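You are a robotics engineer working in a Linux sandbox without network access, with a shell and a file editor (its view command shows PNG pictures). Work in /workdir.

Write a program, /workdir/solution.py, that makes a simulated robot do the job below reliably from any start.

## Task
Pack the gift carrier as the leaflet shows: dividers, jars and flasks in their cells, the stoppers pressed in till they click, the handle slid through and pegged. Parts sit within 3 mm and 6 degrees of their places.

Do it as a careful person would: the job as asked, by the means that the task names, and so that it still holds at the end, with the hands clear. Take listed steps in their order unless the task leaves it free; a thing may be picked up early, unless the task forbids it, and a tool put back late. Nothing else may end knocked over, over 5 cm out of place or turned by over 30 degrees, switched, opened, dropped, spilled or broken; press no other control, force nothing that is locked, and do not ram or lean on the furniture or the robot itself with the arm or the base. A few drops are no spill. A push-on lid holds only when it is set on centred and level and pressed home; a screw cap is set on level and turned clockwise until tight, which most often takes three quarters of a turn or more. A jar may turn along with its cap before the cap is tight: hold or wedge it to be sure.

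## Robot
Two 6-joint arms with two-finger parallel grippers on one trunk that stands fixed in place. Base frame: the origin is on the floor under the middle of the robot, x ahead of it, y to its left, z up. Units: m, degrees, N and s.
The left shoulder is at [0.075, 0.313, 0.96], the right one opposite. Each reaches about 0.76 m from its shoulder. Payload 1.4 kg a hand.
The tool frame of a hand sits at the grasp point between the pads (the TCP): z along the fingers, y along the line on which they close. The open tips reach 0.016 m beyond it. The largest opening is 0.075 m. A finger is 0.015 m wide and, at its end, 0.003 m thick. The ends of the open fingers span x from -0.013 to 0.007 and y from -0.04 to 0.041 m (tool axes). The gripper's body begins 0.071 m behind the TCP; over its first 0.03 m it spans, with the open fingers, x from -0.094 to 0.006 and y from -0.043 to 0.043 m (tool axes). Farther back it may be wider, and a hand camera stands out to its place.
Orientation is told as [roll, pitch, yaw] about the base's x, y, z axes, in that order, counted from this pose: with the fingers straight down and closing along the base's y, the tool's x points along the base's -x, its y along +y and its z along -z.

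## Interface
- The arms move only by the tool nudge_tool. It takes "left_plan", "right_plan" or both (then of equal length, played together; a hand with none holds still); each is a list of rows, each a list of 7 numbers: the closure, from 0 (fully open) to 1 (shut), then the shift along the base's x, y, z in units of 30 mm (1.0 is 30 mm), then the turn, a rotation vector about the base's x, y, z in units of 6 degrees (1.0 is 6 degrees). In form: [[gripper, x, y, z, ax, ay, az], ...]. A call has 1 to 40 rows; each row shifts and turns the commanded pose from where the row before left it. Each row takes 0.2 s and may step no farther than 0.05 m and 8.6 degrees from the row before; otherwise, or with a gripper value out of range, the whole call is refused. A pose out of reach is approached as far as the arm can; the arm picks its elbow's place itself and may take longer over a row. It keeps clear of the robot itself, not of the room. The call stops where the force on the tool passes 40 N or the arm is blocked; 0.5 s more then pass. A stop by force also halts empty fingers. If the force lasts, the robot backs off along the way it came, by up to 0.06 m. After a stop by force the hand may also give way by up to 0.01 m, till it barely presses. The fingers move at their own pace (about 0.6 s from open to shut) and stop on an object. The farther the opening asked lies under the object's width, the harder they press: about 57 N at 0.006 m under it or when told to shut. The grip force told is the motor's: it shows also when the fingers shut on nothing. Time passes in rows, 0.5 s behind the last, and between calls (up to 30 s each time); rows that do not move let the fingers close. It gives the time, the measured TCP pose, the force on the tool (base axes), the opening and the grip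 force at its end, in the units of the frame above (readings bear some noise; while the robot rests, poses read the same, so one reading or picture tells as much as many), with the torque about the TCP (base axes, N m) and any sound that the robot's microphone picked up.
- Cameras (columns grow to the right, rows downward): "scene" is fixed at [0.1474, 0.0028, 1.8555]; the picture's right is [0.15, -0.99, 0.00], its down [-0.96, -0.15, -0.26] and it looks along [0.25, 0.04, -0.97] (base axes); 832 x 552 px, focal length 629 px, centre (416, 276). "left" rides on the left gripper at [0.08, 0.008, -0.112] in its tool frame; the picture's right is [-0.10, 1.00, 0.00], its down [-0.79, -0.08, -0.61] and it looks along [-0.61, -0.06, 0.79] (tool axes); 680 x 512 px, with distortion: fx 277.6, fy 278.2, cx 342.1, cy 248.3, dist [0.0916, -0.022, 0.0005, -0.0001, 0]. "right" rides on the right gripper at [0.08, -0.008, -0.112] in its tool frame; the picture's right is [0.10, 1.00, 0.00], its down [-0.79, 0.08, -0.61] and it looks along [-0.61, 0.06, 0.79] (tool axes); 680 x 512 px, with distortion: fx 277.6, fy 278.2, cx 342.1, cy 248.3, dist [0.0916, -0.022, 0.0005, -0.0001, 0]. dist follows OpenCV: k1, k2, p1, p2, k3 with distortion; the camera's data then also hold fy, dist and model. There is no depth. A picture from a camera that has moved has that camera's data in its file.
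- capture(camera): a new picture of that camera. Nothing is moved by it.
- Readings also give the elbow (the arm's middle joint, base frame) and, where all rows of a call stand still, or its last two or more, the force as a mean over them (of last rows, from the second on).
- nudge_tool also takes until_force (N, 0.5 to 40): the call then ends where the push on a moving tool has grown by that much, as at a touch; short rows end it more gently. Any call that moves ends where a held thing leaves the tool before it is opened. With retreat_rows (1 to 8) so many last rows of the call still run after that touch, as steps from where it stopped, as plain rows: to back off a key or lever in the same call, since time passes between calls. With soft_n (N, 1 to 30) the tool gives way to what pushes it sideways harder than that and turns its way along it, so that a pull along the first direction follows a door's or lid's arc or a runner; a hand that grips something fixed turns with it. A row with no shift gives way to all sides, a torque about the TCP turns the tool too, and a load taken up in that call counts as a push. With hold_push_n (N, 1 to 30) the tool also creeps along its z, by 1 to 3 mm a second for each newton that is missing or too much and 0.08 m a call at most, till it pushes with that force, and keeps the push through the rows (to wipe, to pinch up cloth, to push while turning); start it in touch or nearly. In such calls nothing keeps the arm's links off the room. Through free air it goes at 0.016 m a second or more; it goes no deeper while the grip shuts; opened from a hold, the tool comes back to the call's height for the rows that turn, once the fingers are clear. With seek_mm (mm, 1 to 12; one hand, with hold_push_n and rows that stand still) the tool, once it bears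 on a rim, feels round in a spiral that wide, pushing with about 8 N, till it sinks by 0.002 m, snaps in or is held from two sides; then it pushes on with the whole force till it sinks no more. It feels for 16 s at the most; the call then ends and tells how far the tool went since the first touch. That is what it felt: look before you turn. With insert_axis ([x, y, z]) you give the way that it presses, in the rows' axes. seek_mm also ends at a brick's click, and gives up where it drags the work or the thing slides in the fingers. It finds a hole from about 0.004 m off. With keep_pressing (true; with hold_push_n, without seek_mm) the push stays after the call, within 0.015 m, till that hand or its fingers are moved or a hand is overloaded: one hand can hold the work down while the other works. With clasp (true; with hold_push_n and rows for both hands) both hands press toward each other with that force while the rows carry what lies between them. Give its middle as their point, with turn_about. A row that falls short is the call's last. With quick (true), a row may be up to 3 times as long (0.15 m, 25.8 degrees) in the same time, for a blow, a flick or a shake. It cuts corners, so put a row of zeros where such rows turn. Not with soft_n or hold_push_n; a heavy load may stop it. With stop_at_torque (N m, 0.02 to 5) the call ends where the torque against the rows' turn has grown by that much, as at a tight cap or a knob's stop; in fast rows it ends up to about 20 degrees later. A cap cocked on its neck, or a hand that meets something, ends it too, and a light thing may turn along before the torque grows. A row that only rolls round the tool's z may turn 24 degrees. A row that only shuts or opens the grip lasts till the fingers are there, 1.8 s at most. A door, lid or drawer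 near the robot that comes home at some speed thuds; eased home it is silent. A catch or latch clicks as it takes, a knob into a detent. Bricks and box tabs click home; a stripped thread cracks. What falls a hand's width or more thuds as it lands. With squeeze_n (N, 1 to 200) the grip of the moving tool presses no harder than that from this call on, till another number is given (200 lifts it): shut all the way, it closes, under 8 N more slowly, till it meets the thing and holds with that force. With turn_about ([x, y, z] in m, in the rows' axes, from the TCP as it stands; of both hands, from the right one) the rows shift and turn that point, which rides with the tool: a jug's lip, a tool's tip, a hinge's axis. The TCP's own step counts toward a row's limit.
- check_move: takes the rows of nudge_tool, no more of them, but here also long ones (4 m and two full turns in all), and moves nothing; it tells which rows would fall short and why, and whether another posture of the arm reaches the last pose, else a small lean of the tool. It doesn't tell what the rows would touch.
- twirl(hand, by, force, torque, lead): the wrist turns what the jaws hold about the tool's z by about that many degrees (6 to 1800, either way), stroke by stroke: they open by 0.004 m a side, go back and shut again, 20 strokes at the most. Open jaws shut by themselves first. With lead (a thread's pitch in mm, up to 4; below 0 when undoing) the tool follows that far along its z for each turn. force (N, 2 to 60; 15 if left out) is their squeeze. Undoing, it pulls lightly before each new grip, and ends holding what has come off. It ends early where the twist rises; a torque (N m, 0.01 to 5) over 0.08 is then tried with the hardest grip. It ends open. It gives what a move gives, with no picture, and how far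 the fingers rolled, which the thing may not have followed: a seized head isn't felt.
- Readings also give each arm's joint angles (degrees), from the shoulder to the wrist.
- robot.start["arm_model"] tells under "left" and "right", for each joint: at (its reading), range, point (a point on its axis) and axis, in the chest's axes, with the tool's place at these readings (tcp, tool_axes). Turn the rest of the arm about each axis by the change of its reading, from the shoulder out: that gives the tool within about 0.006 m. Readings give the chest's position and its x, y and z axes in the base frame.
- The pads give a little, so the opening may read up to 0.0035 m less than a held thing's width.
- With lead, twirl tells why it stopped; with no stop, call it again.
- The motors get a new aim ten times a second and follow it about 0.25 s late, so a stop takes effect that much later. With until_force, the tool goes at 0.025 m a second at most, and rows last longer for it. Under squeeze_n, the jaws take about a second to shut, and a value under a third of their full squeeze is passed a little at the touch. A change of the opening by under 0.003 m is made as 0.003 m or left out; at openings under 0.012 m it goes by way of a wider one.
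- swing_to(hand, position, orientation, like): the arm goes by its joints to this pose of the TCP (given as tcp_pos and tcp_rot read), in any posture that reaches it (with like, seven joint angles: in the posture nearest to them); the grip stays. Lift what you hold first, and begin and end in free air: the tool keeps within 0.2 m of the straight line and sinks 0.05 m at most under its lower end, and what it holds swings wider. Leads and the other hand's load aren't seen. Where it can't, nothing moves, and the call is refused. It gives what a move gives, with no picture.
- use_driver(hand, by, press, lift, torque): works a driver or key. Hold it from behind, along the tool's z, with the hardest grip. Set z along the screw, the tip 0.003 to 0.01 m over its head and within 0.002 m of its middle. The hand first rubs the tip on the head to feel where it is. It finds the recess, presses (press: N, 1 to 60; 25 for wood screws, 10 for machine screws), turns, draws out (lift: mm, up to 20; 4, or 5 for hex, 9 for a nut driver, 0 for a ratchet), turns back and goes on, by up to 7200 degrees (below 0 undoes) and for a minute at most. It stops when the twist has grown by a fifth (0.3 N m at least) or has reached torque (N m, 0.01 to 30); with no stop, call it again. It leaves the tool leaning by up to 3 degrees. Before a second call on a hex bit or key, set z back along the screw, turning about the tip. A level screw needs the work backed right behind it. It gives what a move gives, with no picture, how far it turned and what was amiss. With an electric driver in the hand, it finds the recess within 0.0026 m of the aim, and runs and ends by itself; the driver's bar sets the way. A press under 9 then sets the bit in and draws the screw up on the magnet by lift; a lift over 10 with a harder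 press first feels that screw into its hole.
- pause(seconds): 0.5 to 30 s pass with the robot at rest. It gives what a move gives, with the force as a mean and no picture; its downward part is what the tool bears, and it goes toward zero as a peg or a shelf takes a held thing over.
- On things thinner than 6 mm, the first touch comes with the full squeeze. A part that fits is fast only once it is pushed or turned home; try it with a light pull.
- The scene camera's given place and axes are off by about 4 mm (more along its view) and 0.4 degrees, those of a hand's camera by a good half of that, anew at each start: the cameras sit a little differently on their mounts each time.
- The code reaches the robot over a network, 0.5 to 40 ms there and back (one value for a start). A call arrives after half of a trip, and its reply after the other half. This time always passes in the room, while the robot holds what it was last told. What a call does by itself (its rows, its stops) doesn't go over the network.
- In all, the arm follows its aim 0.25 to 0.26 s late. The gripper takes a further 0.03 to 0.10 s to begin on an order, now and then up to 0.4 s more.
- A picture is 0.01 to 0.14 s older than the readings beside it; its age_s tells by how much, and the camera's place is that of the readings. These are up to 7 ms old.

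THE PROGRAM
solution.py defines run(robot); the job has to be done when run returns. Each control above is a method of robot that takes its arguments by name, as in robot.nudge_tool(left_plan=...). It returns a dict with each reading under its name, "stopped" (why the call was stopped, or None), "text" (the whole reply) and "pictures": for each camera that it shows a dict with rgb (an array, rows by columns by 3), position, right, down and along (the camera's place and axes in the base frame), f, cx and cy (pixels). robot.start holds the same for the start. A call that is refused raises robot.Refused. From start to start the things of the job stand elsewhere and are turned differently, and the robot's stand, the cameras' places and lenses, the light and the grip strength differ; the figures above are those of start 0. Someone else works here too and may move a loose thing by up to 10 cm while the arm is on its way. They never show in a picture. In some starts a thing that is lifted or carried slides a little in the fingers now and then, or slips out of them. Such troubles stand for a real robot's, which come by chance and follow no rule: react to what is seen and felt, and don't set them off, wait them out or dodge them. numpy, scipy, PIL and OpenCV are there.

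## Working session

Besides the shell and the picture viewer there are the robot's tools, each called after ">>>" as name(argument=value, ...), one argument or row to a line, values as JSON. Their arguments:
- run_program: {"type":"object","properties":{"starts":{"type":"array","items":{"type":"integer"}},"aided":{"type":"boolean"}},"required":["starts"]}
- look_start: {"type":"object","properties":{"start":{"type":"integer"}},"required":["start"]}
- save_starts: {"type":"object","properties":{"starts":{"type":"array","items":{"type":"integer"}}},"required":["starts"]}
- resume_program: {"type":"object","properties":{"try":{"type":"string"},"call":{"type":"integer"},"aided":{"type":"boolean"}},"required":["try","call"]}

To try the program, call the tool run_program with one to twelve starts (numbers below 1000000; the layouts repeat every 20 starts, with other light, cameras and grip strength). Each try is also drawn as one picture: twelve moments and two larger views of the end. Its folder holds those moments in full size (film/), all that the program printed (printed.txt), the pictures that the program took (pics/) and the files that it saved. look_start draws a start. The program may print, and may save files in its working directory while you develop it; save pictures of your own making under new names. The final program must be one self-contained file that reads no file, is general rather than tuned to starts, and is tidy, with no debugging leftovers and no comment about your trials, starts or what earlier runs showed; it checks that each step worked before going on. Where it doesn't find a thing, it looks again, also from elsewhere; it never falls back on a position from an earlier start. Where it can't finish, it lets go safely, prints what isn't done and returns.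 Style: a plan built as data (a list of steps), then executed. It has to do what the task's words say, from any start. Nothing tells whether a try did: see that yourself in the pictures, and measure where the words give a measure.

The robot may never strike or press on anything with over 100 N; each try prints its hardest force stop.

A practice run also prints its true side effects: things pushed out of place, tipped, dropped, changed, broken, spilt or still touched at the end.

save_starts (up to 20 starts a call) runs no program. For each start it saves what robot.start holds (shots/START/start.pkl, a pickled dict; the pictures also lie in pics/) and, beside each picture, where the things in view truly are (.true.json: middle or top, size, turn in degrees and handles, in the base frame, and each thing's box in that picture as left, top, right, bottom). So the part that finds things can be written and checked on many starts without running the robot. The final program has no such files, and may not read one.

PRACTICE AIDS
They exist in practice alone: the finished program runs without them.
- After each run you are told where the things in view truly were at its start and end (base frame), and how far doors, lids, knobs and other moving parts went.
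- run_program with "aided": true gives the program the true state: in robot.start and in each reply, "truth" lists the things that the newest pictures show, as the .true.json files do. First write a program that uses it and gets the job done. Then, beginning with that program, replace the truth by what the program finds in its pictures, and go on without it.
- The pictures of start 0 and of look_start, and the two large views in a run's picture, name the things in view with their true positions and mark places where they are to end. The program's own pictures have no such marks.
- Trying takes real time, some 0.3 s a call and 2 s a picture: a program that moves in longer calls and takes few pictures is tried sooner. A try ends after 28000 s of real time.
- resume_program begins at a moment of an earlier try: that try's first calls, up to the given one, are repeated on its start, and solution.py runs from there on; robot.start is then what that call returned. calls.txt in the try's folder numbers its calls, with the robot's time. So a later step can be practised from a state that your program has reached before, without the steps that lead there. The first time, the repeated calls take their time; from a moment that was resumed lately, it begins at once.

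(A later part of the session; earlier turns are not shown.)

>>> run_program(
  starts=[41,14,15,17,24,28,32,26,23,25,27,36],
  aided=true,
)

```text
start 41: the program ran to its end; ended at 1187 s after 788 calls; force stops 1, the hardest at 70 N; side effects: gc flask0 on the floor; gc cork1 on the floor; picture: runs/028_start41/film.png
truly, at the start (base frame, m): gift carrier middle [0.493, 0.04, 0.846], turned -101.0 degrees; long card divider middle [0.601, -0.252, 0.798], turned -85.0 degrees; carrier handle middle [0.452, -0.265, 0.787], turned -85.0 degrees; small ajvar jar middle [0.468, 0.232, 0.818], turned -90.0 degrees; brandy flask middle [0.568, 0.408, 0.827], turned -90.0 degrees; small plum butter jar middle [0.473, 0.453, 0.818], turned -126.0 degrees; brandy flask middle [0.568, 0.32, 0.827], turned -90.0 degrees; small apricot jar middle [0.468, 0.32, 0.818], turned -90.0 degrees; brandy flask middle [0.568, 0.232, 0.827], turned -90.0 degrees; short card divider middle [0.552, -0.256, 0.798], turned -85.0 degrees; handle peg middle [0.389, -0.235, 0.792], turned -85.0 degrees; short card divider middle [0.504, -0.26, 0.798], turned -85.0 degrees; handle peg middle [0.425, -0.321, 0.777], turned 19.0 degrees; flask stopper middle [0.351, 0.448, 0.783], turned 162.0 degrees; flask stopper middle [0.407, 0.274, 0.784], turned -5.0 degrees; flask stopper middle [0.358, 0.128, 0.773], turned -71.0 degrees
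truly, at the end (base frame, m): gift carrier middle [0.418, 0.014, 0.846], turned -87.0 degrees; long card divider middle [0.418, 0.014, 0.794], turned -87.0 degrees; carrier handle middle [0.454, -0.265, 0.787], turned -85.0 degrees; small ajvar jar middle [0.383, 0.075, 0.814], turned -45.0 degrees; small plum butter jar middle [0.473, 0.453, 0.818], turned -126.0 degrees; brandy flask middle [0.496, 0.29, 0.827], turned -91.0 degrees; small apricot jar middle [0.462, 0.339, 0.818], turned -89.0 degrees; brandy flask middle [0.455, -0.05, 0.823], turned -178.0 degrees; short card divider middle [0.42, -0.018, 0.794], turned 3.0 degrees; handle peg middle [0.391, -0.235, 0.792], turned -85.0 degrees; short card divider middle [0.416, 0.046, 0.794], turned -177.0 degrees; handle peg middle [0.423, -0.322, 0.777], turned 18.0 degrees; flask stopper middle [0.455, -0.05, 0.883], turned 98.0 degrees; flask stopper middle [0.496, 0.29, 0.887], turned 97.0 degrees; preserves board middle [0.483, 0.32, 0.771], turned -90.0 degrees; divider board middle [0.494, -0.261, 0.778], turned -85.0 degrees
0@71 the way leads out of reach line<creep<pick<take<fetch
4@446 refit mine -0.4 1.9 -0.4 | true 0.3 1.6 -0.0 tilt 0
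8@474 the left arm was stopped on its way: row 21 (left hand): th travel<look_aside<pick<take<fetch
5@598 refit mine -2.9 3.2 -0.3 | true -3.4 2.1 -0.0 tilt 0
9@637 the ajvar jar is not where it was best_fit<locate<pick<take<fetch
9@736 refit mine -2.2 -0.8 0.1 | true -2.0 -2.0 0.5 tilt 0
undone [9, 10, 11, 12, 13, 14] calls 788 real 1150

start 14: the program ran to its end; ended at 1260 s after 883 calls; force stops 0; side effects: none; picture: runs/028_start14/film.png
truly, at the start (base frame, m): gift carrier middle [0.523, -0.01, 0.846], turned -90.0 degrees; long card divider middle [0.599, -0.288, 0.798], turned -91.0 degrees; carrier handle middle [0.458, -0.407, 0.783], turned -98.0 degrees; small ajvar jar middle [0.472, 0.183, 0.818], turned -91.0 degrees; brandy flask middle [0.564, 0.38, 0.827], turned -175.0 degrees; small plum butter jar middle [0.472, 0.388, 0.818], turned -113.0 degrees; brandy flask middle [0.554, 0.282, 0.827], turned -61.0 degrees; small apricot jar middle [0.475, 0.271, 0.818], turned -91.0 degrees; brandy flask middle [0.572, 0.181, 0.827], turned -91.0 degrees; short card divider middle [0.549, -0.287, 0.798], turned -91.0 degrees; handle peg middle [0.414, -0.265, 0.777], turned -179.0 degrees; short card divider middle [0.501, -0.285, 0.798], turned -91.0 degrees; handle peg middle [0.41, -0.391, 0.777], turned -127.0 degrees; flask stopper middle [0.376, 0.395, 0.784], turned -81.0 degrees; flask stopper middle [0.366, 0.313, 0.784], turned -67.0 degrees; flask stopper middle [0.363, 0.169, 0.784], turned 48.0 degrees
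truly, at the end (base frame, m): gift carrier middle [0.408, -0.008, 0.846], turned -91.0 degrees; long card divider middle [0.408, -0.007, 0.794], turned -91.0 degrees; carrier handle middle [0.408, -0.007, 0.909], turned 89.0 degrees; small ajvar jar middle [0.378, 0.058, 0.814], turned -170.0 degrees; brandy flask middle [0.441, -0.009, 0.823], turned 130.0 degrees; small plum butter jar middle [0.377, -0.004, 0.814], turned -155.0 degrees; brandy flask middle [0.439, -0.074, 0.823], turned -164.0 degrees; small apricot jar middle [0.373, -0.071, 0.814], turned 166.0 degrees; brandy flask middle [0.442, 0.056, 0.823], turned 21.0 degrees; short card divider middle [0.408, -0.04, 0.794], turned 179.0 degrees; handle peg middle [0.406, -0.122, 0.914], turned 154.0 degrees; short card divider middle [0.409, 0.025, 0.794], turned 179.0 degrees; handle peg middle [0.41, 0.109, 0.914], turned -155.0 degrees; flask stopper middle [0.442, 0.056, 0.883], turned 165.0 degrees; flask stopper middle [0.441, -0.009, 0.883], turned -111.0 degrees; flask stopper middle [0.439, -0.074, 0.883], turned 30.0 degrees
11@601 the apricot jar does not go in pass_through
11@605 the apricot jar cannot be set down as it lies in the hand hover<__init__
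11@608 the apricot jar cannot be set down as it lies in the hand hover<__init__
13@739 the fingers missed the peg pick<take<fetch
true 1.1 0.9 0.8 0.8 0.7 0.8 0.9 0.8 0.9 1.9 4.0 2.4 1.0 1.2 2.1
undone [] calls 883 real 1228

start 15: the program ran to its end; ended at 1221 s after 933 calls; force stops 0; side effects: none; picture: runs/028_start15/film.png
truly, at the start (base frame, m): gift carrier middle [0.475, 0.054, 0.846], turned -89.0 degrees; long card divider middle [0.553, -0.244, 0.798], turned -84.0 degrees; carrier handle middle [0.404, -0.26, 0.787], turned -84.0 degrees; small ajvar jar middle [0.418, 0.232, 0.818], turned -90.0 degrees; brandy flask middle [0.509, 0.537, 0.787], turned 180.0 degrees; small plum butter jar middle [0.37, 0.529, 0.788], turned 2.0 degrees; brandy flask middle [0.518, 0.32, 0.827], turned -90.0 degrees; small apricot jar middle [0.418, 0.32, 0.818], turned -90.0 degrees; brandy flask middle [0.518, 0.232, 0.827], turned -90.0 degrees; short card divider middle [0.503, -0.249, 0.798], turned -84.0 degrees; handle peg middle [0.348, -0.375, 0.777], turned -132.0 degrees; short card divider middle [0.455, -0.254, 0.798], turned -84.0 degrees; handle peg middle [0.367, -0.234, 0.777], turned -3.0 degrees; flask stopper middle [0.307, 0.465, 0.774], turned -8.0 degrees; flask stopper middle [0.288, 0.389, 0.774], turned -146.0 degrees; flask stopper middle [0.29, 0.281, 0.774], turned -171.0 degrees
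truly, at the end (base frame, m): gift carrier middle [0.378, 0.024, 0.846], turned -90.0 degrees; long card divider middle [0.378, 0.024, 0.794], turned -90.0 degrees; carrier handle middle [0.377, 0.023, 0.909], turned -90.0 degrees; small ajvar jar middle [0.346, 0.089, 0.814], turned -168.0 degrees; brandy flask middle [0.411, 0.089, 0.823], turned -126.0 degrees; small plum butter jar middle [0.346, 0.025, 0.814], turned -141.0 degrees; brandy flask middle [0.41, 0.024, 0.823], turned -132.0 degrees; small apricot jar middle [0.345, -0.04, 0.814], turned -144.0 degrees; brandy flask middle [0.411, -0.042, 0.823], turned 180.0 degrees; short card divider middle [0.377, -0.008, 0.794], turned 0.0 degrees; handle peg middle [0.377, 0.139, 0.914], turned 172.0 degrees; short card divider middle [0.377, 0.057, 0.794], turned 0.0 degrees; handle peg middle [0.366, -0.234, 0.777], turned -3.0 degrees; flask stopper middle [0.411, 0.089, 0.883], turned -75.0 degrees; flask stopper middle [0.411, -0.042, 0.883], turned 126.0 degrees; flask stopper middle [0.41, 0.024, 0.883], turned 171.0 degrees
5@380 the flask does not go in pass_through
5@424 the flask does not go in pass_through
5@464 refit mine -1.7 -1.0 -0.5 | true -0.1 1.5 -0.0 tilt 0
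12@871 refit mine -1.9 0.3 -0.7 | true -2.0 0.0 -1.0 tilt 0
14@932 no way to handle the peg first_leg<take<fetch
14@933 no way to handle the peg first_leg<take<fetch
undone [14] calls 933 real 1296

start 17: the program ran to its end; ended at 960 s after 648 calls; force stops 0; side effects: none; picture: runs/028_start17/film.png
truly, at the start (base frame, m): gift carrier middle [0.469, 0.138, 0.846], turned -95.0 degrees; long card divider middle [0.599, -0.143, 0.798], turned -87.0 degrees; carrier handle middle [0.45, -0.151, 0.787], turned -87.0 degrees; small ajvar jar middle [0.468, 0.332, 0.818], turned -90.0 degrees; brandy flask middle [0.598, 0.55, 0.827], turned 123.0 degrees; small plum butter jar middle [0.444, 0.625, 0.788], turned 4.0 degrees; brandy flask middle [0.564, 0.398, 0.827], turned 90.0 degrees; small apricot jar middle [0.468, 0.42, 0.818], turned -90.0 degrees; brandy flask middle [0.567, 0.314, 0.827], turned 12.0 degrees; short card divider middle [0.549, -0.146, 0.798], turned -87.0 degrees; handle peg middle [0.401, -0.279, 0.777], turned 21.0 degrees; short card divider middle [0.502, -0.148, 0.798], turned -87.0 degrees; handle peg middle [0.509, -0.251, 0.777], turned 148.0 degrees; flask stopper middle [0.34, 0.501, 0.773], turned -37.0 degrees; flask stopper middle [0.523, 0.482, 0.783], turned -167.0 degrees; flask stopper middle [0.338, 0.353, 0.774], turned 8.0 degrees
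truly, at the end (base frame, m): gift carrier middle [0.413, 0.2, 0.846], turned -92.0 degrees; long card divider middle [0.412, 0.201, 0.794], turned -92.0 degrees; carrier handle middle [0.452, -0.152, 0.787], turned -87.0 degrees; small ajvar jar middle [0.464, 0.35, 0.818], turned -91.0 degrees; brandy flask middle [0.448, 0.267, 0.823], turned 152.0 degrees; small plum butter jar middle [0.444, 0.625, 0.788], turned 4.0 degrees; brandy flask middle [0.633, 0.306, 0.787], turned 71.0 degrees; small apricot jar middle [0.466, 0.438, 0.818], turned -91.0 degrees; brandy flask middle [0.445, 0.2, 0.823], turned -30.0 degrees; short card divider middle [0.411, 0.168, 0.794], turned 178.0 degrees; handle peg middle [0.4, -0.281, 0.777], turned 19.0 degrees; short card divider middle [0.413, 0.233, 0.794], turned 178.0 degrees; handle peg middle [0.512, -0.251, 0.777], turned 148.0 degrees; flask stopper middle [0.34, 0.501, 0.773], turned -37.0 degrees; flask stopper middle [0.445, 0.2, 0.883], turned 156.0 degrees; flask stopper middle [0.577, 0.325, 0.786], turned 74.0 degrees
3@396 refit mine 1.9 0.3 -0.0 | true 2.5 0.3 -0.0 tilt 0
7@431 the left arm was stopped on its way: row 13 (left hand): th travel<look_aside<pick<take<fetch
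4@539 refit mine 2.6 2.4 0.0 | true 3.3 3.6 -0.0 tilt 0
4@570 refit mine 0.1 2.5 -0.2 | true 0.3 2.5 -0.0 tilt 0
4@571 the left arm was stopped on its way: row 8 (left hand): the travel<look_aside<pick<take<fetch
4@621 refit mine 0.1 2.5 -0.2 | true -0.2 0.5 -0.0 tilt 0
undone [8, 9, 10, 11, 12, 13, 14] calls 648 real 955

start 24: the program ran to its end; ended at 1120 s after 826 calls; force stops 0; side effects: none; picture: runs/028_start24/film.png
truly, at the start (base frame, m): gift carrier middle [0.443, 0.048, 0.846], turned -118.0 degrees; long card divider middle [0.551, -0.27, 0.798], turned -91.0 degrees; carrier handle middle [0.401, -0.267, 0.787], turned -91.0 degrees; small ajvar jar middle [0.436, 0.238, 0.818], turned 12.0 degrees; brandy flask middle [0.51, 0.419, 0.827], turned -89.0 degrees; small plum butter jar middle [0.416, 0.446, 0.818], turned -58.0 degrees; brandy flask middle [0.512, 0.331, 0.827], turned -89.0 degrees; small apricot jar middle [0.412, 0.329, 0.818], turned -89.0 degrees; brandy flask middle [0.515, 0.243, 0.827], turned -89.0 degrees; short card divider middle [0.501, -0.269, 0.798], turned -91.0 degrees; handle peg middle [0.369, -0.313, 0.777], turned 179.0 degrees; short card divider middle [0.453, -0.268, 0.798], turned -91.0 degrees; handle peg middle [0.374, -0.454, 0.767], turned -89.0 degrees; flask stopper middle [0.294, 0.422, 0.783], turned -157.0 degrees; flask stopper middle [0.302, 0.376, 0.784], turned 0.0 degrees; flask stopper middle [0.297, 0.24, 0.783], turned -113.0 degrees
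truly, at the end (base frame, m): gift carrier middle [0.364, 0.017, 0.846], turned -91.0 degrees; carrier handle middle [0.364, 0.017, 0.909], turned -91.0 degrees; small ajvar jar middle [0.333, 0.082, 0.814], turned -67.0 degrees; brandy flask middle [0.396, -0.05, 0.823], turned 156.0 degrees; small plum butter jar middle [0.332, 0.017, 0.814], turned -149.0 degrees; brandy flask middle [0.396, 0.017, 0.823], turned -131.0 degrees; small apricot jar middle [0.33, -0.046, 0.814], turned -144.0 degrees; brandy flask middle [0.398, 0.082, 0.823], turned -132.0 degrees; handle peg middle [0.365, 0.133, 0.914], turned 119.0 degrees; short card divider middle [0.365, 0.05, 0.794], turned 179.0 degrees; handle peg middle [0.362, -0.099, 0.914], turned -172.0 degrees; flask stopper middle [0.396, -0.05, 0.883], turned 172.0 degrees; flask stopper middle [0.396, 0.017, 0.883], turned -144.0 degrees; preserves board middle [0.427, 0.329, 0.771], turned -89.0 degrees; divider board middle [0.441, -0.268, 0.778], turned -91.0 degrees
2@179 the right hand is held up creep<advance<lower
4@315 refit mine 3.7 -2.3 -0.1 | true 3.4 -2.4 -0.0 tilt 0
12@764 refit mine -0.7 -2.3 0.4 | true 1.0 0.0 -1.0 tilt 0
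true 0.5 0.7 0.7 1.6 1.0 0.9 1.6 0.9 0.8 0.8 1.0 1.4 0.2 1.8 0.8
undone [] calls 826 real 1194

start 28: the program ran to its end; ended at 1182 s after 879 calls; force stops 0; side effects: none; picture: runs/028_start28/film.png
truly, at the start (base frame, m): gift carrier middle [0.465, 0.037, 0.846], turned -116.0 degrees; long card divider middle [0.603, -0.276, 0.798], turned -95.0 degrees; carrier handle middle [0.453, -0.262, 0.787], turned -95.0 degrees; small ajvar jar middle [0.474, 0.244, 0.818], turned 162.0 degrees; brandy flask middle [0.552, 0.408, 0.827], turned 159.0 degrees; small plum butter jar middle [0.468, 0.408, 0.818], turned -90.0 degrees; brandy flask middle [0.568, 0.32, 0.827], turned -90.0 degrees; small apricot jar middle [0.468, 0.32, 0.818], turned -90.0 degrees; brandy flask middle [0.568, 0.232, 0.827], turned -90.0 degrees; short card divider middle [0.553, -0.271, 0.798], turned -95.0 degrees; handle peg middle [0.377, -0.348, 0.777], turned -15.0 degrees; short card divider middle [0.505, -0.267, 0.798], turned -95.0 degrees; handle peg middle [0.552, -0.367, 0.777], turned -146.0 degrees; flask stopper middle [0.34, 0.26, 0.773], turned 114.0 degrees; flask stopper middle [0.381, 0.463, 0.773], turned 140.0 degrees; flask stopper middle [0.349, 0.362, 0.783], turned -114.0 degrees
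truly, at the end (base frame, m): gift carrier middle [0.403, 0.031, 0.846], turned -92.0 degrees; long card divider middle [0.403, 0.031, 0.794], turned -91.0 degrees; carrier handle middle [0.403, 0.03, 0.909], turned -92.0 degrees; small ajvar jar middle [0.372, 0.097, 0.814], turned 83.0 degrees; brandy flask middle [0.434, -0.035, 0.823], turned 43.0 degrees; small plum butter jar middle [0.372, 0.032, 0.814], turned -134.0 degrees; brandy flask middle [0.438, 0.094, 0.823], turned 22.0 degrees; small apricot jar middle [0.369, -0.033, 0.814], turned -145.0 degrees; brandy flask middle [0.437, 0.029, 0.823], turned -110.0 degrees; short card divider middle [0.402, -0.001, 0.794], turned 178.0 degrees; handle peg middle [0.408, 0.146, 0.914], turned -174.0 degrees; short card divider middle [0.404, 0.063, 0.794], turned 178.0 degrees; handle peg middle [0.4, -0.085, 0.914], turned 179.0 degrees; flask stopper middle [0.434, -0.035, 0.883], turned 69.0 degrees; flask stopper middle [0.438, 0.094, 0.883], turned 71.0 degrees; flask stopper middle [0.437, 0.029, 0.883], turned -170.0 degrees
3@249 refit mine -0.8 -2.7 0.0 | true -1.1 -2.2 -0.0 tilt 0
5@398 refit mine 2.2 -1.4 0.0 | true 1.8 -1.7 -0.0 tilt 0
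12@850 refit mine -2.3 0.2 -1.0 | true -2.0 -0.1 -1.0 tilt 0
true 0.5 0.7 0.7 0.8 1.7 0.8 0.8 1.7 0.9 0.9 1.6 0.9 1.0 1.3 1.1
undone [] calls 879 real 1160

start 32: the program did not end by itself; ended at 101 s after 51 calls; force stops 0; side effects: none; picture: runs/028_start32/film.png
truly, at the start (base frame, m): gift carrier middle [0.432, 0.008, 0.846], turned -101.0 degrees; long card divider middle [0.543, -0.265, 0.798], turned -90.0 degrees; carrier handle middle [0.393, -0.265, 0.787], turned -90.0 degrees; small ajvar jar middle [0.401, 0.248, 0.818], turned -88.0 degrees; brandy flask middle [0.509, 0.43, 0.827], turned 147.0 degrees; small plum butter jar middle [0.409, 0.441, 0.818], turned -108.0 degrees; brandy flask middle [0.514, 0.328, 0.827], turned -86.0 degrees; small apricot jar middle [0.414, 0.322, 0.818], turned -86.0 degrees; brandy flask middle [0.501, 0.206, 0.827], turned -61.0 degrees; short card divider middle [0.493, -0.265, 0.798], turned -90.0 degrees; handle peg middle [0.35, -0.397, 0.777], turned -11.0 degrees; short card divider middle [0.445, -0.265, 0.798], turned -90.0 degrees; handle peg middle [0.309, -0.382, 0.777], turned -58.0 degrees; flask stopper middle [0.294, 0.121, 0.773], turned -115.0 degrees; flask stopper middle [0.329, 0.317, 0.784], turned -86.0 degrees; flask stopper middle [0.334, 0.229, 0.784], turned -86.0 degrees
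truly, at the end (base frame, m): gift carrier middle [0.381, 0.004, 0.846], turned -100.0 degrees; long card divider middle [0.543, -0.265, 0.798], turned -90.0 degrees; carrier handle middle [0.393, -0.265, 0.787], turned -90.0 degrees; small ajvar jar middle [0.401, 0.248, 0.818], turned -88.0 degrees; brandy flask middle [0.509, 0.43, 0.827], turned 147.0 degrees; small plum butter jar middle [0.409, 0.441, 0.818], turned -108.0 degrees; brandy flask middle [0.514, 0.328, 0.827], turned -86.0 degrees; small apricot jar middle [0.414, 0.322, 0.818], turned -86.0 degrees; brandy flask middle [0.501, 0.206, 0.827], turned -61.0 degrees; short card divider middle [0.493, -0.265, 0.798], turned -90.0 degrees; handle peg middle [0.35, -0.397, 0.777], turned -11.0 degrees; short card divider middle [0.445, -0.265, 0.798], turned -90.0 degrees; handle peg middle [0.309, -0.382, 0.777], turned -58.0 degrees; flask stopper middle [0.294, 0.121, 0.773], turned -115.0 degrees; flask stopper middle [0.329, 0.317, 0.784], turned -86.0 degrees; flask stopper middle [0.334, 0.229, 0.784], turned -86.0 degrees

start 26: the program ran to its end; ended at 1324 s after 929 calls; force stops 0; side effects: none; picture: runs/028_start26/film.png
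truly, at the start (base frame, m): gift carrier middle [0.426, 0.081, 0.846], turned -76.0 degrees; long card divider middle [0.547, -0.198, 0.798], turned -88.0 degrees; carrier handle middle [0.397, -0.202, 0.787], turned -88.0 degrees; small ajvar jar middle [0.436, 0.267, 0.818], turned 15.0 degrees; brandy flask middle [0.521, 0.59, 0.787], turned 2.0 degrees; small plum butter jar middle [0.428, 0.573, 0.788], turned 2.0 degrees; brandy flask middle [0.518, 0.37, 0.827], turned -90.0 degrees; small apricot jar middle [0.418, 0.37, 0.818], turned -90.0 degrees; brandy flask middle [0.518, 0.282, 0.827], turned -90.0 degrees; short card divider middle [0.497, -0.199, 0.798], turned -88.0 degrees; handle peg middle [0.364, -0.295, 0.777], turned -108.0 degrees; short card divider middle [0.449, -0.201, 0.798], turned -88.0 degrees; handle peg middle [0.334, -0.319, 0.777], turned 17.0 degrees; flask stopper middle [0.362, 0.447, 0.783], turned -125.0 degrees; flask stopper middle [0.333, 0.37, 0.784], turned -90.0 degrees; flask stopper middle [0.333, 0.187, 0.773], turned -60.0 degrees
truly, at the end (base frame, m): gift carrier middle [0.373, 0.059, 0.846], turned -86.0 degrees; long card divider middle [0.373, 0.059, 0.794], turned -86.0 degrees; carrier handle middle [0.373, 0.061, 0.909], turned -86.0 degrees; small ajvar jar middle [0.336, 0.122, 0.814], turned -59.0 degrees; brandy flask middle [0.402, 0.127, 0.823], turned -140.0 degrees; small plum butter jar middle [0.34, 0.059, 0.814], turned 103.0 degrees; brandy flask middle [0.405, 0.062, 0.823], turned -141.0 degrees; small apricot jar middle [0.344, -0.008, 0.814], turned -152.0 degrees; brandy flask middle [0.409, -0.004, 0.823], turned 160.0 degrees; short card divider middle [0.375, 0.027, 0.794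], turned -176.0 degrees; handle peg middle [0.38, -0.054, 0.914], turned -169.0 degrees; short card divider middle [0.371, 0.092, 0.794], turned -176.0 degrees; handle peg middle [0.366, 0.177, 0.914], turned -155.0 degrees; flask stopper middle [0.405, 0.062, 0.883], turned -150.0 degrees; flask stopper middle [0.409, -0.004, 0.883], turned 153.0 degrees; flask stopper middle [0.402, 0.127, 0.883], turned -22.0 degrees
5@296 the flask is not where it was best_fit<locate<put_down<fetch
5@388 refit mine -2.0 1.2 -0.1 | true -2.8 2.3 -0.0 tilt 0
9@640 refit mine -1.6 1.4 -0.2 | true -1.4 2.0 0.5 tilt 0
true 0.5 0.8 0.7 0.6 1.1 1.4 0.6 1.0 1.3 0.7 2.3 0.9 2.0 2.3 2.8
undone [] calls 929 real 1250

start 23: the program ran to its end; ended at 833 s after 543 calls; force stops 0; side effects: none; picture: runs/028_start23/film.png
truly, at the start (base frame, m): gift carrier middle [0.345, 0.007, 0.846], turned -72.0 degrees; long card divider middle [0.494, -0.303, 0.798], turned -95.0 degrees; carrier handle middle [0.323, -0.315, 0.787], turned 85.0 degrees; small ajvar jar middle [0.398, 0.225, 0.818], turned -179.0 degrees; brandy flask middle [0.531, 0.479, 0.822], turned 94.0 degrees; small plum butter jar middle [0.368, 0.408, 0.818], turned -90.0 degrees; brandy flask middle [0.443, 0.375, 0.827], turned -16.0 degrees; small apricot jar middle [0.368, 0.32, 0.818], turned -90.0 degrees; brandy flask middle [0.468, 0.232, 0.827], turned -90.0 degrees; short card divider middle [0.444, -0.299, 0.798], turned -95.0 degrees; handle peg middle [0.45, -0.408, 0.777], turned -111.0 degrees; short card divider middle [0.397, -0.294, 0.798], turned -95.0 degrees; handle peg middle [0.392, -0.392, 0.777], turned -51.0 degrees; flask stopper middle [0.307, 0.406, 0.784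], turned 166.0 degrees; flask stopper middle [0.25, 0.327, 0.783], turned -143.0 degrees; flask stopper middle [0.239, 0.206, 0.773], turned 99.0 degrees
truly, at the end (base frame, m): gift carrier middle [0.369, 0.0, 0.846], turned -86.0 degrees; long card divider middle [0.369, 0.001, 0.794], turned -86.0 degrees; carrier handle middle [0.324, -0.315, 0.787], turned 85.0 degrees; small ajvar jar middle [0.398, 0.225, 0.818], turned -179.0 degrees; brandy flask middle [0.398, 0.068, 0.823], turned 44.0 degrees; small plum butter jar middle [0.368, 0.408, 0.818], turned -90.0 degrees; brandy flask middle [0.423, -0.088, 0.838], turned -161.0 degrees; small apricot jar middle [0.368, 0.32, 0.818], turned -90.0 degrees; brandy flask middle [0.398, 0.006, 0.823], turned -120.0 degrees; short card divider middle [0.372, -0.032, 0.794], turned -176.0 degrees; handle peg middle [0.452, -0.406, 0.777], turned -111.0 degrees; short card divider middle [0.367, 0.033, 0.794], turned -176.0 degrees; handle peg middle [0.39, -0.39, 0.777], turned -51.0 degrees; flask stopper middle [0.307, 0.406, 0.784], turned 166.0 degrees; flask stopper middle [0.25, 0.327, 0.783], turned -143.0 degrees; flask stopper middle [0.438, -0.141, 0.859], turned 130.0 degrees
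3@392 refit mine 1.1 1.5 -0.3 | true 1.1 1.2 -0.0 tilt 0
3@420 refit mine 1.9 2.1 -0.7 | true 2.2 2.2 -0.0 tilt 0
3@424 the flask is not where it was best_fit<locate<pick<take<fetch
3@474 refit mine 1.9 2.1 -0.7 | true 26.6 14.3 14.0 tilt 71
3@478 the flask is not where it was best_fit<locate<pick<take<fetch
3@528 refit mine 1.9 2.1 -0.7 | true 26.6 14.3 14.0 tilt 71
3@540 the fingers missed the flask pick<take<fetch
undone [7, 8, 9, 10, 11, 12, 13, 14] calls 543 real 838

start 25: the program ran to its end; ended at 1187 s after 880 calls; force stops 0; side effects: none; picture: runs/028_start25/film.png
truly, at the start (base frame, m): gift carrier middle [0.491, -0.052, 0.846], turned -102.0 degrees; long card divider middle [0.604, -0.368, 0.798], turned -96.0 degrees; carrier handle middle [0.453, -0.414, 0.786], turned 88.0 degrees; small ajvar jar middle [0.468, 0.132, 0.818], turned -90.0 degrees; brandy flask middle [0.552, 0.324, 0.827], turned 42.0 degrees; small plum butter jar middle [0.468, 0.308, 0.818], turned -90.0 degrees; brandy flask middle [0.568, 0.22, 0.827], turned -90.0 degrees; small apricot jar middle [0.468, 0.22, 0.818], turned -90.0 degrees; brandy flask middle [0.568, 0.132, 0.827], turned -90.0 degrees; short card divider middle [0.554, -0.362, 0.798], turned -96.0 degrees; handle peg middle [0.392, -0.462, 0.777], turned 30.0 degrees; short card divider middle [0.507, -0.357, 0.798], turned -96.0 degrees; handle peg middle [0.537, -0.448, 0.777], turned -8.0 degrees; flask stopper middle [0.36, 0.283, 0.784], turned -137.0 degrees; flask stopper middle [0.354, 0.195, 0.783], turned 89.0 degrees; flask stopper middle [0.364, 0.089, 0.783], turned 174.0 degrees
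truly, at the end (base frame, m): gift carrier middle [0.402, -0.06, 0.846], turned -91.0 degrees; long card divider middle [0.402, -0.06, 0.794], turned 89.0 degrees; carrier handle middle [0.402, -0.059, 0.909], turned 89.0 degrees; small ajvar jar middle [0.371, 0.004, 0.814], turned -157.0 degrees; brandy flask middle [0.436, -0.126, 0.823], turned -13.0 degrees; small plum butter jar middle [0.37, -0.06, 0.814], turned -157.0 degrees; brandy flask middle [0.437, 0.004, 0.823], turned -121.0 degrees; small apricot jar middle [0.369, -0.126, 0.814], turned -133.0 degrees; brandy flask middle [0.435, -0.061, 0.823], turned -121.0 degrees; short card divider middle [0.401, -0.092, 0.794], turned -1.0 degrees; handle peg middle [0.404, 0.057, 0.914], turned 164.0 degrees; short card divider middle [0.403, -0.028, 0.794], turned -1.0 degrees; handle peg middle [0.401, -0.175, 0.914], turned -150.0 degrees; flask stopper middle [0.435, -0.061, 0.883], turned 169.0 degrees; flask stopper middle [0.436, -0.126, 0.883], turned 46.0 degrees; flask stopper middle [0.437, 0.004, 0.883], turned 178.0 degrees
5@333 refit mine -1.7 0.8 -0.2 | true -1.7 1.3 -0.0 tilt 0
14@801 the right hand is held up creep<advance<lower
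12@805 refit mine -0.1 1.5 -1.5 | true -1.0 -0.0 -1.0 tilt 0
true 0.5 0.8 0.8 2.7 0.6 1.4 2.7 0.7 1.4 1.6 0.9 1.7 1.0 1.0 1.5
undone [] calls 880 real 1185

start 27: the program ran to its end; ended at 903 s after 646 calls; force stops 0; side effects: gc jar purple is still touched; picture: runs/028_start27/film.png
truly, at the start (base frame, m): gift carrier middle [0.505, -0.066, 0.846], turned -110.0 degrees; long card divider middle [0.594, -0.352, 0.798], turned -86.0 degrees; carrier handle middle [0.445, -0.362, 0.787], turned -86.0 degrees; small ajvar jar middle [0.468, 0.132, 0.818], turned -90.0 degrees; brandy flask middle [0.593, 0.344, 0.827], turned -165.0 degrees; small plum butter jar middle [0.467, 0.427, 0.788], turned -1.0 degrees; brandy flask middle [0.571, 0.242, 0.827], turned -87.0 degrees; small apricot jar middle [0.485, 0.214, 0.818], turned -79.0 degrees; brandy flask middle [0.568, 0.132, 0.827], turned -90.0 degrees; short card divider middle [0.544, -0.355, 0.798], turned -86.0 degrees; handle peg middle [0.41, -0.429, 0.777], turned 13.0 degrees; short card divider middle [0.496, -0.358, 0.798], turned -86.0 degrees; handle peg middle [0.383, -0.487, 0.777], turned -27.0 degrees; flask stopper middle [0.383, 0.308, 0.784], turned -90.0 degrees; flask stopper middle [0.338, 0.223, 0.774], turned -154.0 degrees; flask stopper middle [0.338, 0.359, 0.773], turned 31.0 degrees
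truly, at the end (base frame, m): gift carrier middle [0.389, -0.052, 0.846], turned -91.0 degrees; long card divider middle [0.389, -0.052, 0.794], turned -91.0 degrees; carrier handle middle [0.446, -0.362, 0.787], turned -86.0 degrees; small ajvar jar middle [0.359, 0.014, 0.814], turned -155.0 degrees; brandy flask middle [0.422, 0.012, 0.823], turned 167.0 degrees; small plum butter jar middle [0.412, 0.431, 0.809], turned -10.0 degrees; brandy flask middle [0.421, -0.12, 0.823], turned 135.0 degrees; small apricot jar middle [0.485, 0.214, 0.818], turned -79.0 degrees; brandy flask middle [0.422, -0.054, 0.823], turned -120.0 degrees; short card divider middle [0.388, -0.085, 0.794], turned -1.0 degrees; handle peg middle [0.415, -0.429, 0.777], turned 12.0 degrees; short card divider middle [0.389, -0.019, 0.794], turned -1.0 degrees; handle peg middle [0.385, -0.487, 0.777], turned -27.0 degrees; flask stopper middle [0.422, 0.012, 0.883], turned -175.0 degrees; flask stopper middle [0.422, -0.054, 0.883], turned 178.0 degrees; flask stopper middle [0.421, -0.12, 0.883], turned -34.0 degrees
3@231 refit mine 1.0 -2.4 -0.1 | true 1.4 -2.3 -0.0 tilt 0
3@259 refit mine 2.7 -0.4 -0.0 | true 2.4 -0.3 -0.0 tilt 0
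4@332 refit mine -2.3 0.8 -0.4 | true -1.7 0.5 -0.0 tilt 0
10@643 the way leads out of reach line<relax<put_down<fetch
10@644 the plum butter jar cannot be set down as it lies in the hand hover<__init__
10@645 the plum butter jar cannot be set down as it lies in the hand hover<__init__
undone [10, 11, 12, 13, 14] calls 646 real 870

start 36: the program did not end by itself; ended at 102 s after 51 calls; force stops 0; side effects: none; picture: runs/028_start36/film.png
truly, at the start (base frame, m): gift carrier middle [0.437, 0.033, 0.846], turned -102.0 degrees; long card divider middle [0.547, -0.256, 0.798], turned -94.0 degrees; carrier handle middle [0.397, -0.246, 0.787], turned -94.0 degrees; small ajvar jar middle [0.418, 0.282, 0.818], turned -90.0 degrees; brandy flask middle [0.518, 0.458, 0.827], turned -90.0 degrees; small plum butter jar middle [0.437, 0.49, 0.818], turned -55.0 degrees; brandy flask middle [0.518, 0.37, 0.827], turned -90.0 degrees; small apricot jar middle [0.399, 0.379, 0.818], turned -177.0 degrees; brandy flask middle [0.518, 0.282, 0.827], turned -90.0 degrees; short card divider middle [0.497, -0.253, 0.798], turned -94.0 degrees; handle peg middle [0.358, -0.338, 0.777], turned -35.0 degrees; short card divider middle [0.449, -0.25, 0.798], turned -94.0 degrees; handle peg middle [0.419, -0.331, 0.777], turned -2.0 degrees; flask stopper middle [0.299, 0.451, 0.783], turned 55.0 degrees; flask stopper middle [0.333, 0.37, 0.784], turned -90.0 degrees; flask stopper middle [0.333, 0.282, 0.784], turned -90.0 degrees
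truly, at the end (base frame, m): gift carrier middle [0.437, 0.033, 0.846], turned -102.0 degrees; long card divider middle [0.547, -0.256, 0.798], turned -94.0 degrees; carrier handle middle [0.397, -0.246, 0.787], turned -94.0 degrees; small ajvar jar middle [0.418, 0.282, 0.818], turned -90.0 degrees; brandy flask middle [0.518, 0.458, 0.827], turned -90.0 degrees; small plum butter jar middle [0.437, 0.49, 0.818], turned -55.0 degrees; brandy flask middle [0.518, 0.37, 0.827], turned -90.0 degrees; small apricot jar middle [0.399, 0.379, 0.818], turned -177.0 degrees; brandy flask middle [0.518, 0.282, 0.827], turned -90.0 degrees; short card divider middle [0.497, -0.253, 0.798], turned -94.0 degrees; handle peg middle [0.358, -0.338, 0.777], turned -35.0 degrees; short card divider middle [0.449, -0.25, 0.798], turned -94.0 degrees; handle peg middle [0.419, -0.331, 0.777], turned -2.0 degrees; flask stopper middle [0.299, 0.451, 0.783], turned 55.0 degrees; flask stopper middle [0.333, 0.37, 0.784], turned -90.0 degrees; flask stopper middle [0.333, 0.282, 0.784], turned -90.0 degrees
```

```bash
cd /workdir; tail -3 runs/028_start32/printed.txt runs/028_start36/printed.txt; tail -3 runs/028_start32/dev.txt; free -m; awk '/STEP 11 /,/STEP 12 /' runs/028_start14/dev.txt | cut -c1-210 | head -60
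```

```text
   0 STEP -2 finding the parts
               total        used        free      shared  buff/cache   available
Mem:            3984         299        3765          13          86        3684
Swap:              0           0           0
 548 STEP 11 the apricot jar at 65 
 548  pick apricot jar left at 464.3 277.8 818.2 up 1.00 grip -1.9 0.0 94.6 lean -28 tilt 28 cost 0.4 play 7.5
 552    fit apricot jar ll 0.75 n359 d -0.5 1.0 0.2 -0.1 -0.4 -0.0 err -2.6 2.0 0.7 tilt 1/0
 558    creep l 1.0/2 0.3/1 0.2/0 0.5/0 1.1/0 0.3/0 lead 1.4 -1.2 -1.5 F -4.7 0.6 0.3
 559    opening 45.2 50.8
 565    fit carrier lr 0.63 n536 d 0.2 2.3 0.2 -0.0 0.0 0.2 
 565    fit apricot jar lr 0.50 n275 d -7.8 11.4 -2.4 4.6 6.5 0.2 err -0.3 0.8 -3.1 tilt 6/23
 567    creep l 11.4/6 4.0/14 lead -9.3 -2.0 -11.0 F -1.5 6.5 20.1
 571    fit carrier lr 0.65 n517 d 0.4 -0.1 0.2 -0.0 0.0 0.0 
 571    fit apricot jar lr 0.54 n241 d -4.2 7.9 8.4 17.0 9.8 0.3 err -0.8 2.8 2.3 tilt 19/27
 573    creep l 8.4/11 7.9/16 lead -9.9 2.3 -12.5 F -8.7 13.1 14.0
 577    fit carrier lr 0.73 n447 d -0.1 -2.4 0.1 -0.0 0.0 0.8 
 577    fit apricot jar lr 0.46 n233 d -3.7 4.6 1.8 6.8 0.6 0.1 err 1.6 -2.3 -0.1 tilt 6/29
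 579    creep l 13.2/-1 3.6/8 lead 5.2 -6.9 7.4 F -1.5 1.1 0.1
 583    fit carrier lr 0.74 n430 d -0.0 -0.2 0.1 -0.0 0.0 0.0 
 583    fit apricot jar lr 0.51 n236 d -1.6 1.0 -1.4 7.2 11.1 0.0 err 0.1 -2.3 0.3 tilt 15/27
 585    creep l 2.7/-17 2.3/9 lead 6.3 -5.7 11.4 F -3.4 3.8 -0.1
 589    fit carrier lr 0.75 n424 d -0.1 -0.3 0.0 -0.0 0.0 -0.0 
 589    fit apricot jar lr 0.67 n238 d -0.6 1.2 0.5 10.9 4.0 -0.3 err -0.0 -0.4 -0.3 tilt 14/15
 591    creep l 1.9/-19 3.4/10 lead 3.3 -6.6 14.4 F -1.6 2.4 0.6
 595    fit carrier lr 0.72 n416 d 0.0 -0.1 0.0 -0.0 0.0 -0.0 
 595    fit apricot jar lr 0.65 n229 d -0.3 0.4 -0.0 0.2 -0.1 -0.0 err 0.1 -0.3 -0.9 tilt 3/3
 597    creep l 12.0/-16 5.4/10 lead 3.8 -6.0 13.5 F -1.4 3.2 -1.2
 601    fit carrier lr 0.72 n416 d -0.1 -0.1 0.0 -0.0 0.0 -0.0 
 601    fit apricot jar lr 0.66 n233 d 0.2 -0.4 0.1 -0.0 -0.0 0.0 err -0.7 -0.8 -0.0 tilt 3/3
 601 TROUBLE Blocked the apricot jar does not go in pass_through
Trying again: the apricot jar does not go in
 605 NOT done 11 t 854 real 880 
 605 STEP 11 the apricot jar at 65 
 605 TROUBLE NoWay the apricot jar cannot be set down as it lies in the hand hover<__init__
Trying again: the apricot jar cannot be set down as it lies in the hand
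 608 NOT done 11 t 857 real 882 
 608 STEP 11 the apricot jar at 65 
 608 TROUBLE NoWay the apricot jar cannot be set down as it lies in the hand hover<__init__
Trying again: the apricot jar cannot be set down as it lies in the hand
 611 NOT done 11 t 860 real 885 
 611 STEP 11 the apricot jar at 65 
 613    fit apricot jar l 0.73 n133 d 2.5 -1.3 1.1 -0.1 -0.3 0.0 err -3.6 1.1 0.3 tilt 2/3
 618    creep l 0.2/-5 1.9/-2 1.1/-1 0.1/1 1.3g1 lead 0.4 -2.2 3.0 F -2.7 -1.5 2.2
 623    fit apricot jar ll 0.73 n295 d -2.0 0.2 -1.0 0.1 0.0 0.0 err -5.9 2.4 -1.4 tilt 0/0 BAD
 623  pick apricot jar left at 403.0 489.2 807.0 up 1.00 grip -1.9 0.0 94.6 lean -28 tilt 28 cost 0.4 play 7.5
 627    fit apricot jar ll 0.72 n358 d 0.1 -2.6 2.3 0.2 -0.3 -0.0 err -5.8 -0.2 0.9 tilt 0/0 BAD
 633    creep l 0.4/3 0.4/1 0.5/1 0.5/0 1.7/-0 0.1/-0 lead 2.3 1.0 -1.3 F -4.0 -1.7 1.5
 634    opening 45.2 50.6
 640    fit carrier lr 0.77 n595 d -0.6 -1.5 -0.1 0.0 0.0 -0.2 
 640    fit apricot jar lr 0.71 n278 d 0.2 -0.4 -1.0 0.1 0.2 0.0 err 0.4 -0.2 -0.1 tilt 2/2
 652    creep l 10.2/-1 3.7/3 0.6/1 0.7/1 1.5g-3 0.7g-1 0.6g-1 0.3g2 0.2g1 0.5g1 1.0g1 0.5g-0 lead 3.7 -7.1 -0.0 F 0.9 -0.5 -0.5
 654    fit carrier lr 0.78 n565 d 0.0 0.2 -0.0 0.0 0.0 -0.0 
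 654    fit apricot jar lr 0.74 n224 d 0.0 -0.3 -0.1 -0.2 0.0 0.0 err 0.3 -0.2 -0.0 tilt 0/0
 659    creep l 0.8/0 1.4/-1 1.2/1 1.0/1 0.2g1 lead 5.0 -6.2 -0.9 F -3.0 2.8 3.3
 663    fit carrier lr 0.70 n625 d 0.7 0.7 -0.2 0.0 0.0 0.3 
 663    fit apricot jar lr 0.76 n240 d 0.3 1.1 -0.1 -0.4 0.0 0.0 err 0.8 -1.1 -0.4 tilt 0/0
 664 done 11 t 928 real 945 mine -0.6 -0.8 0.0 | true -1.5 -1.4 0.5 tilt 0
 664 STEP 12 the handle at 0 mm frotail: option used in invalid context -- 3
```

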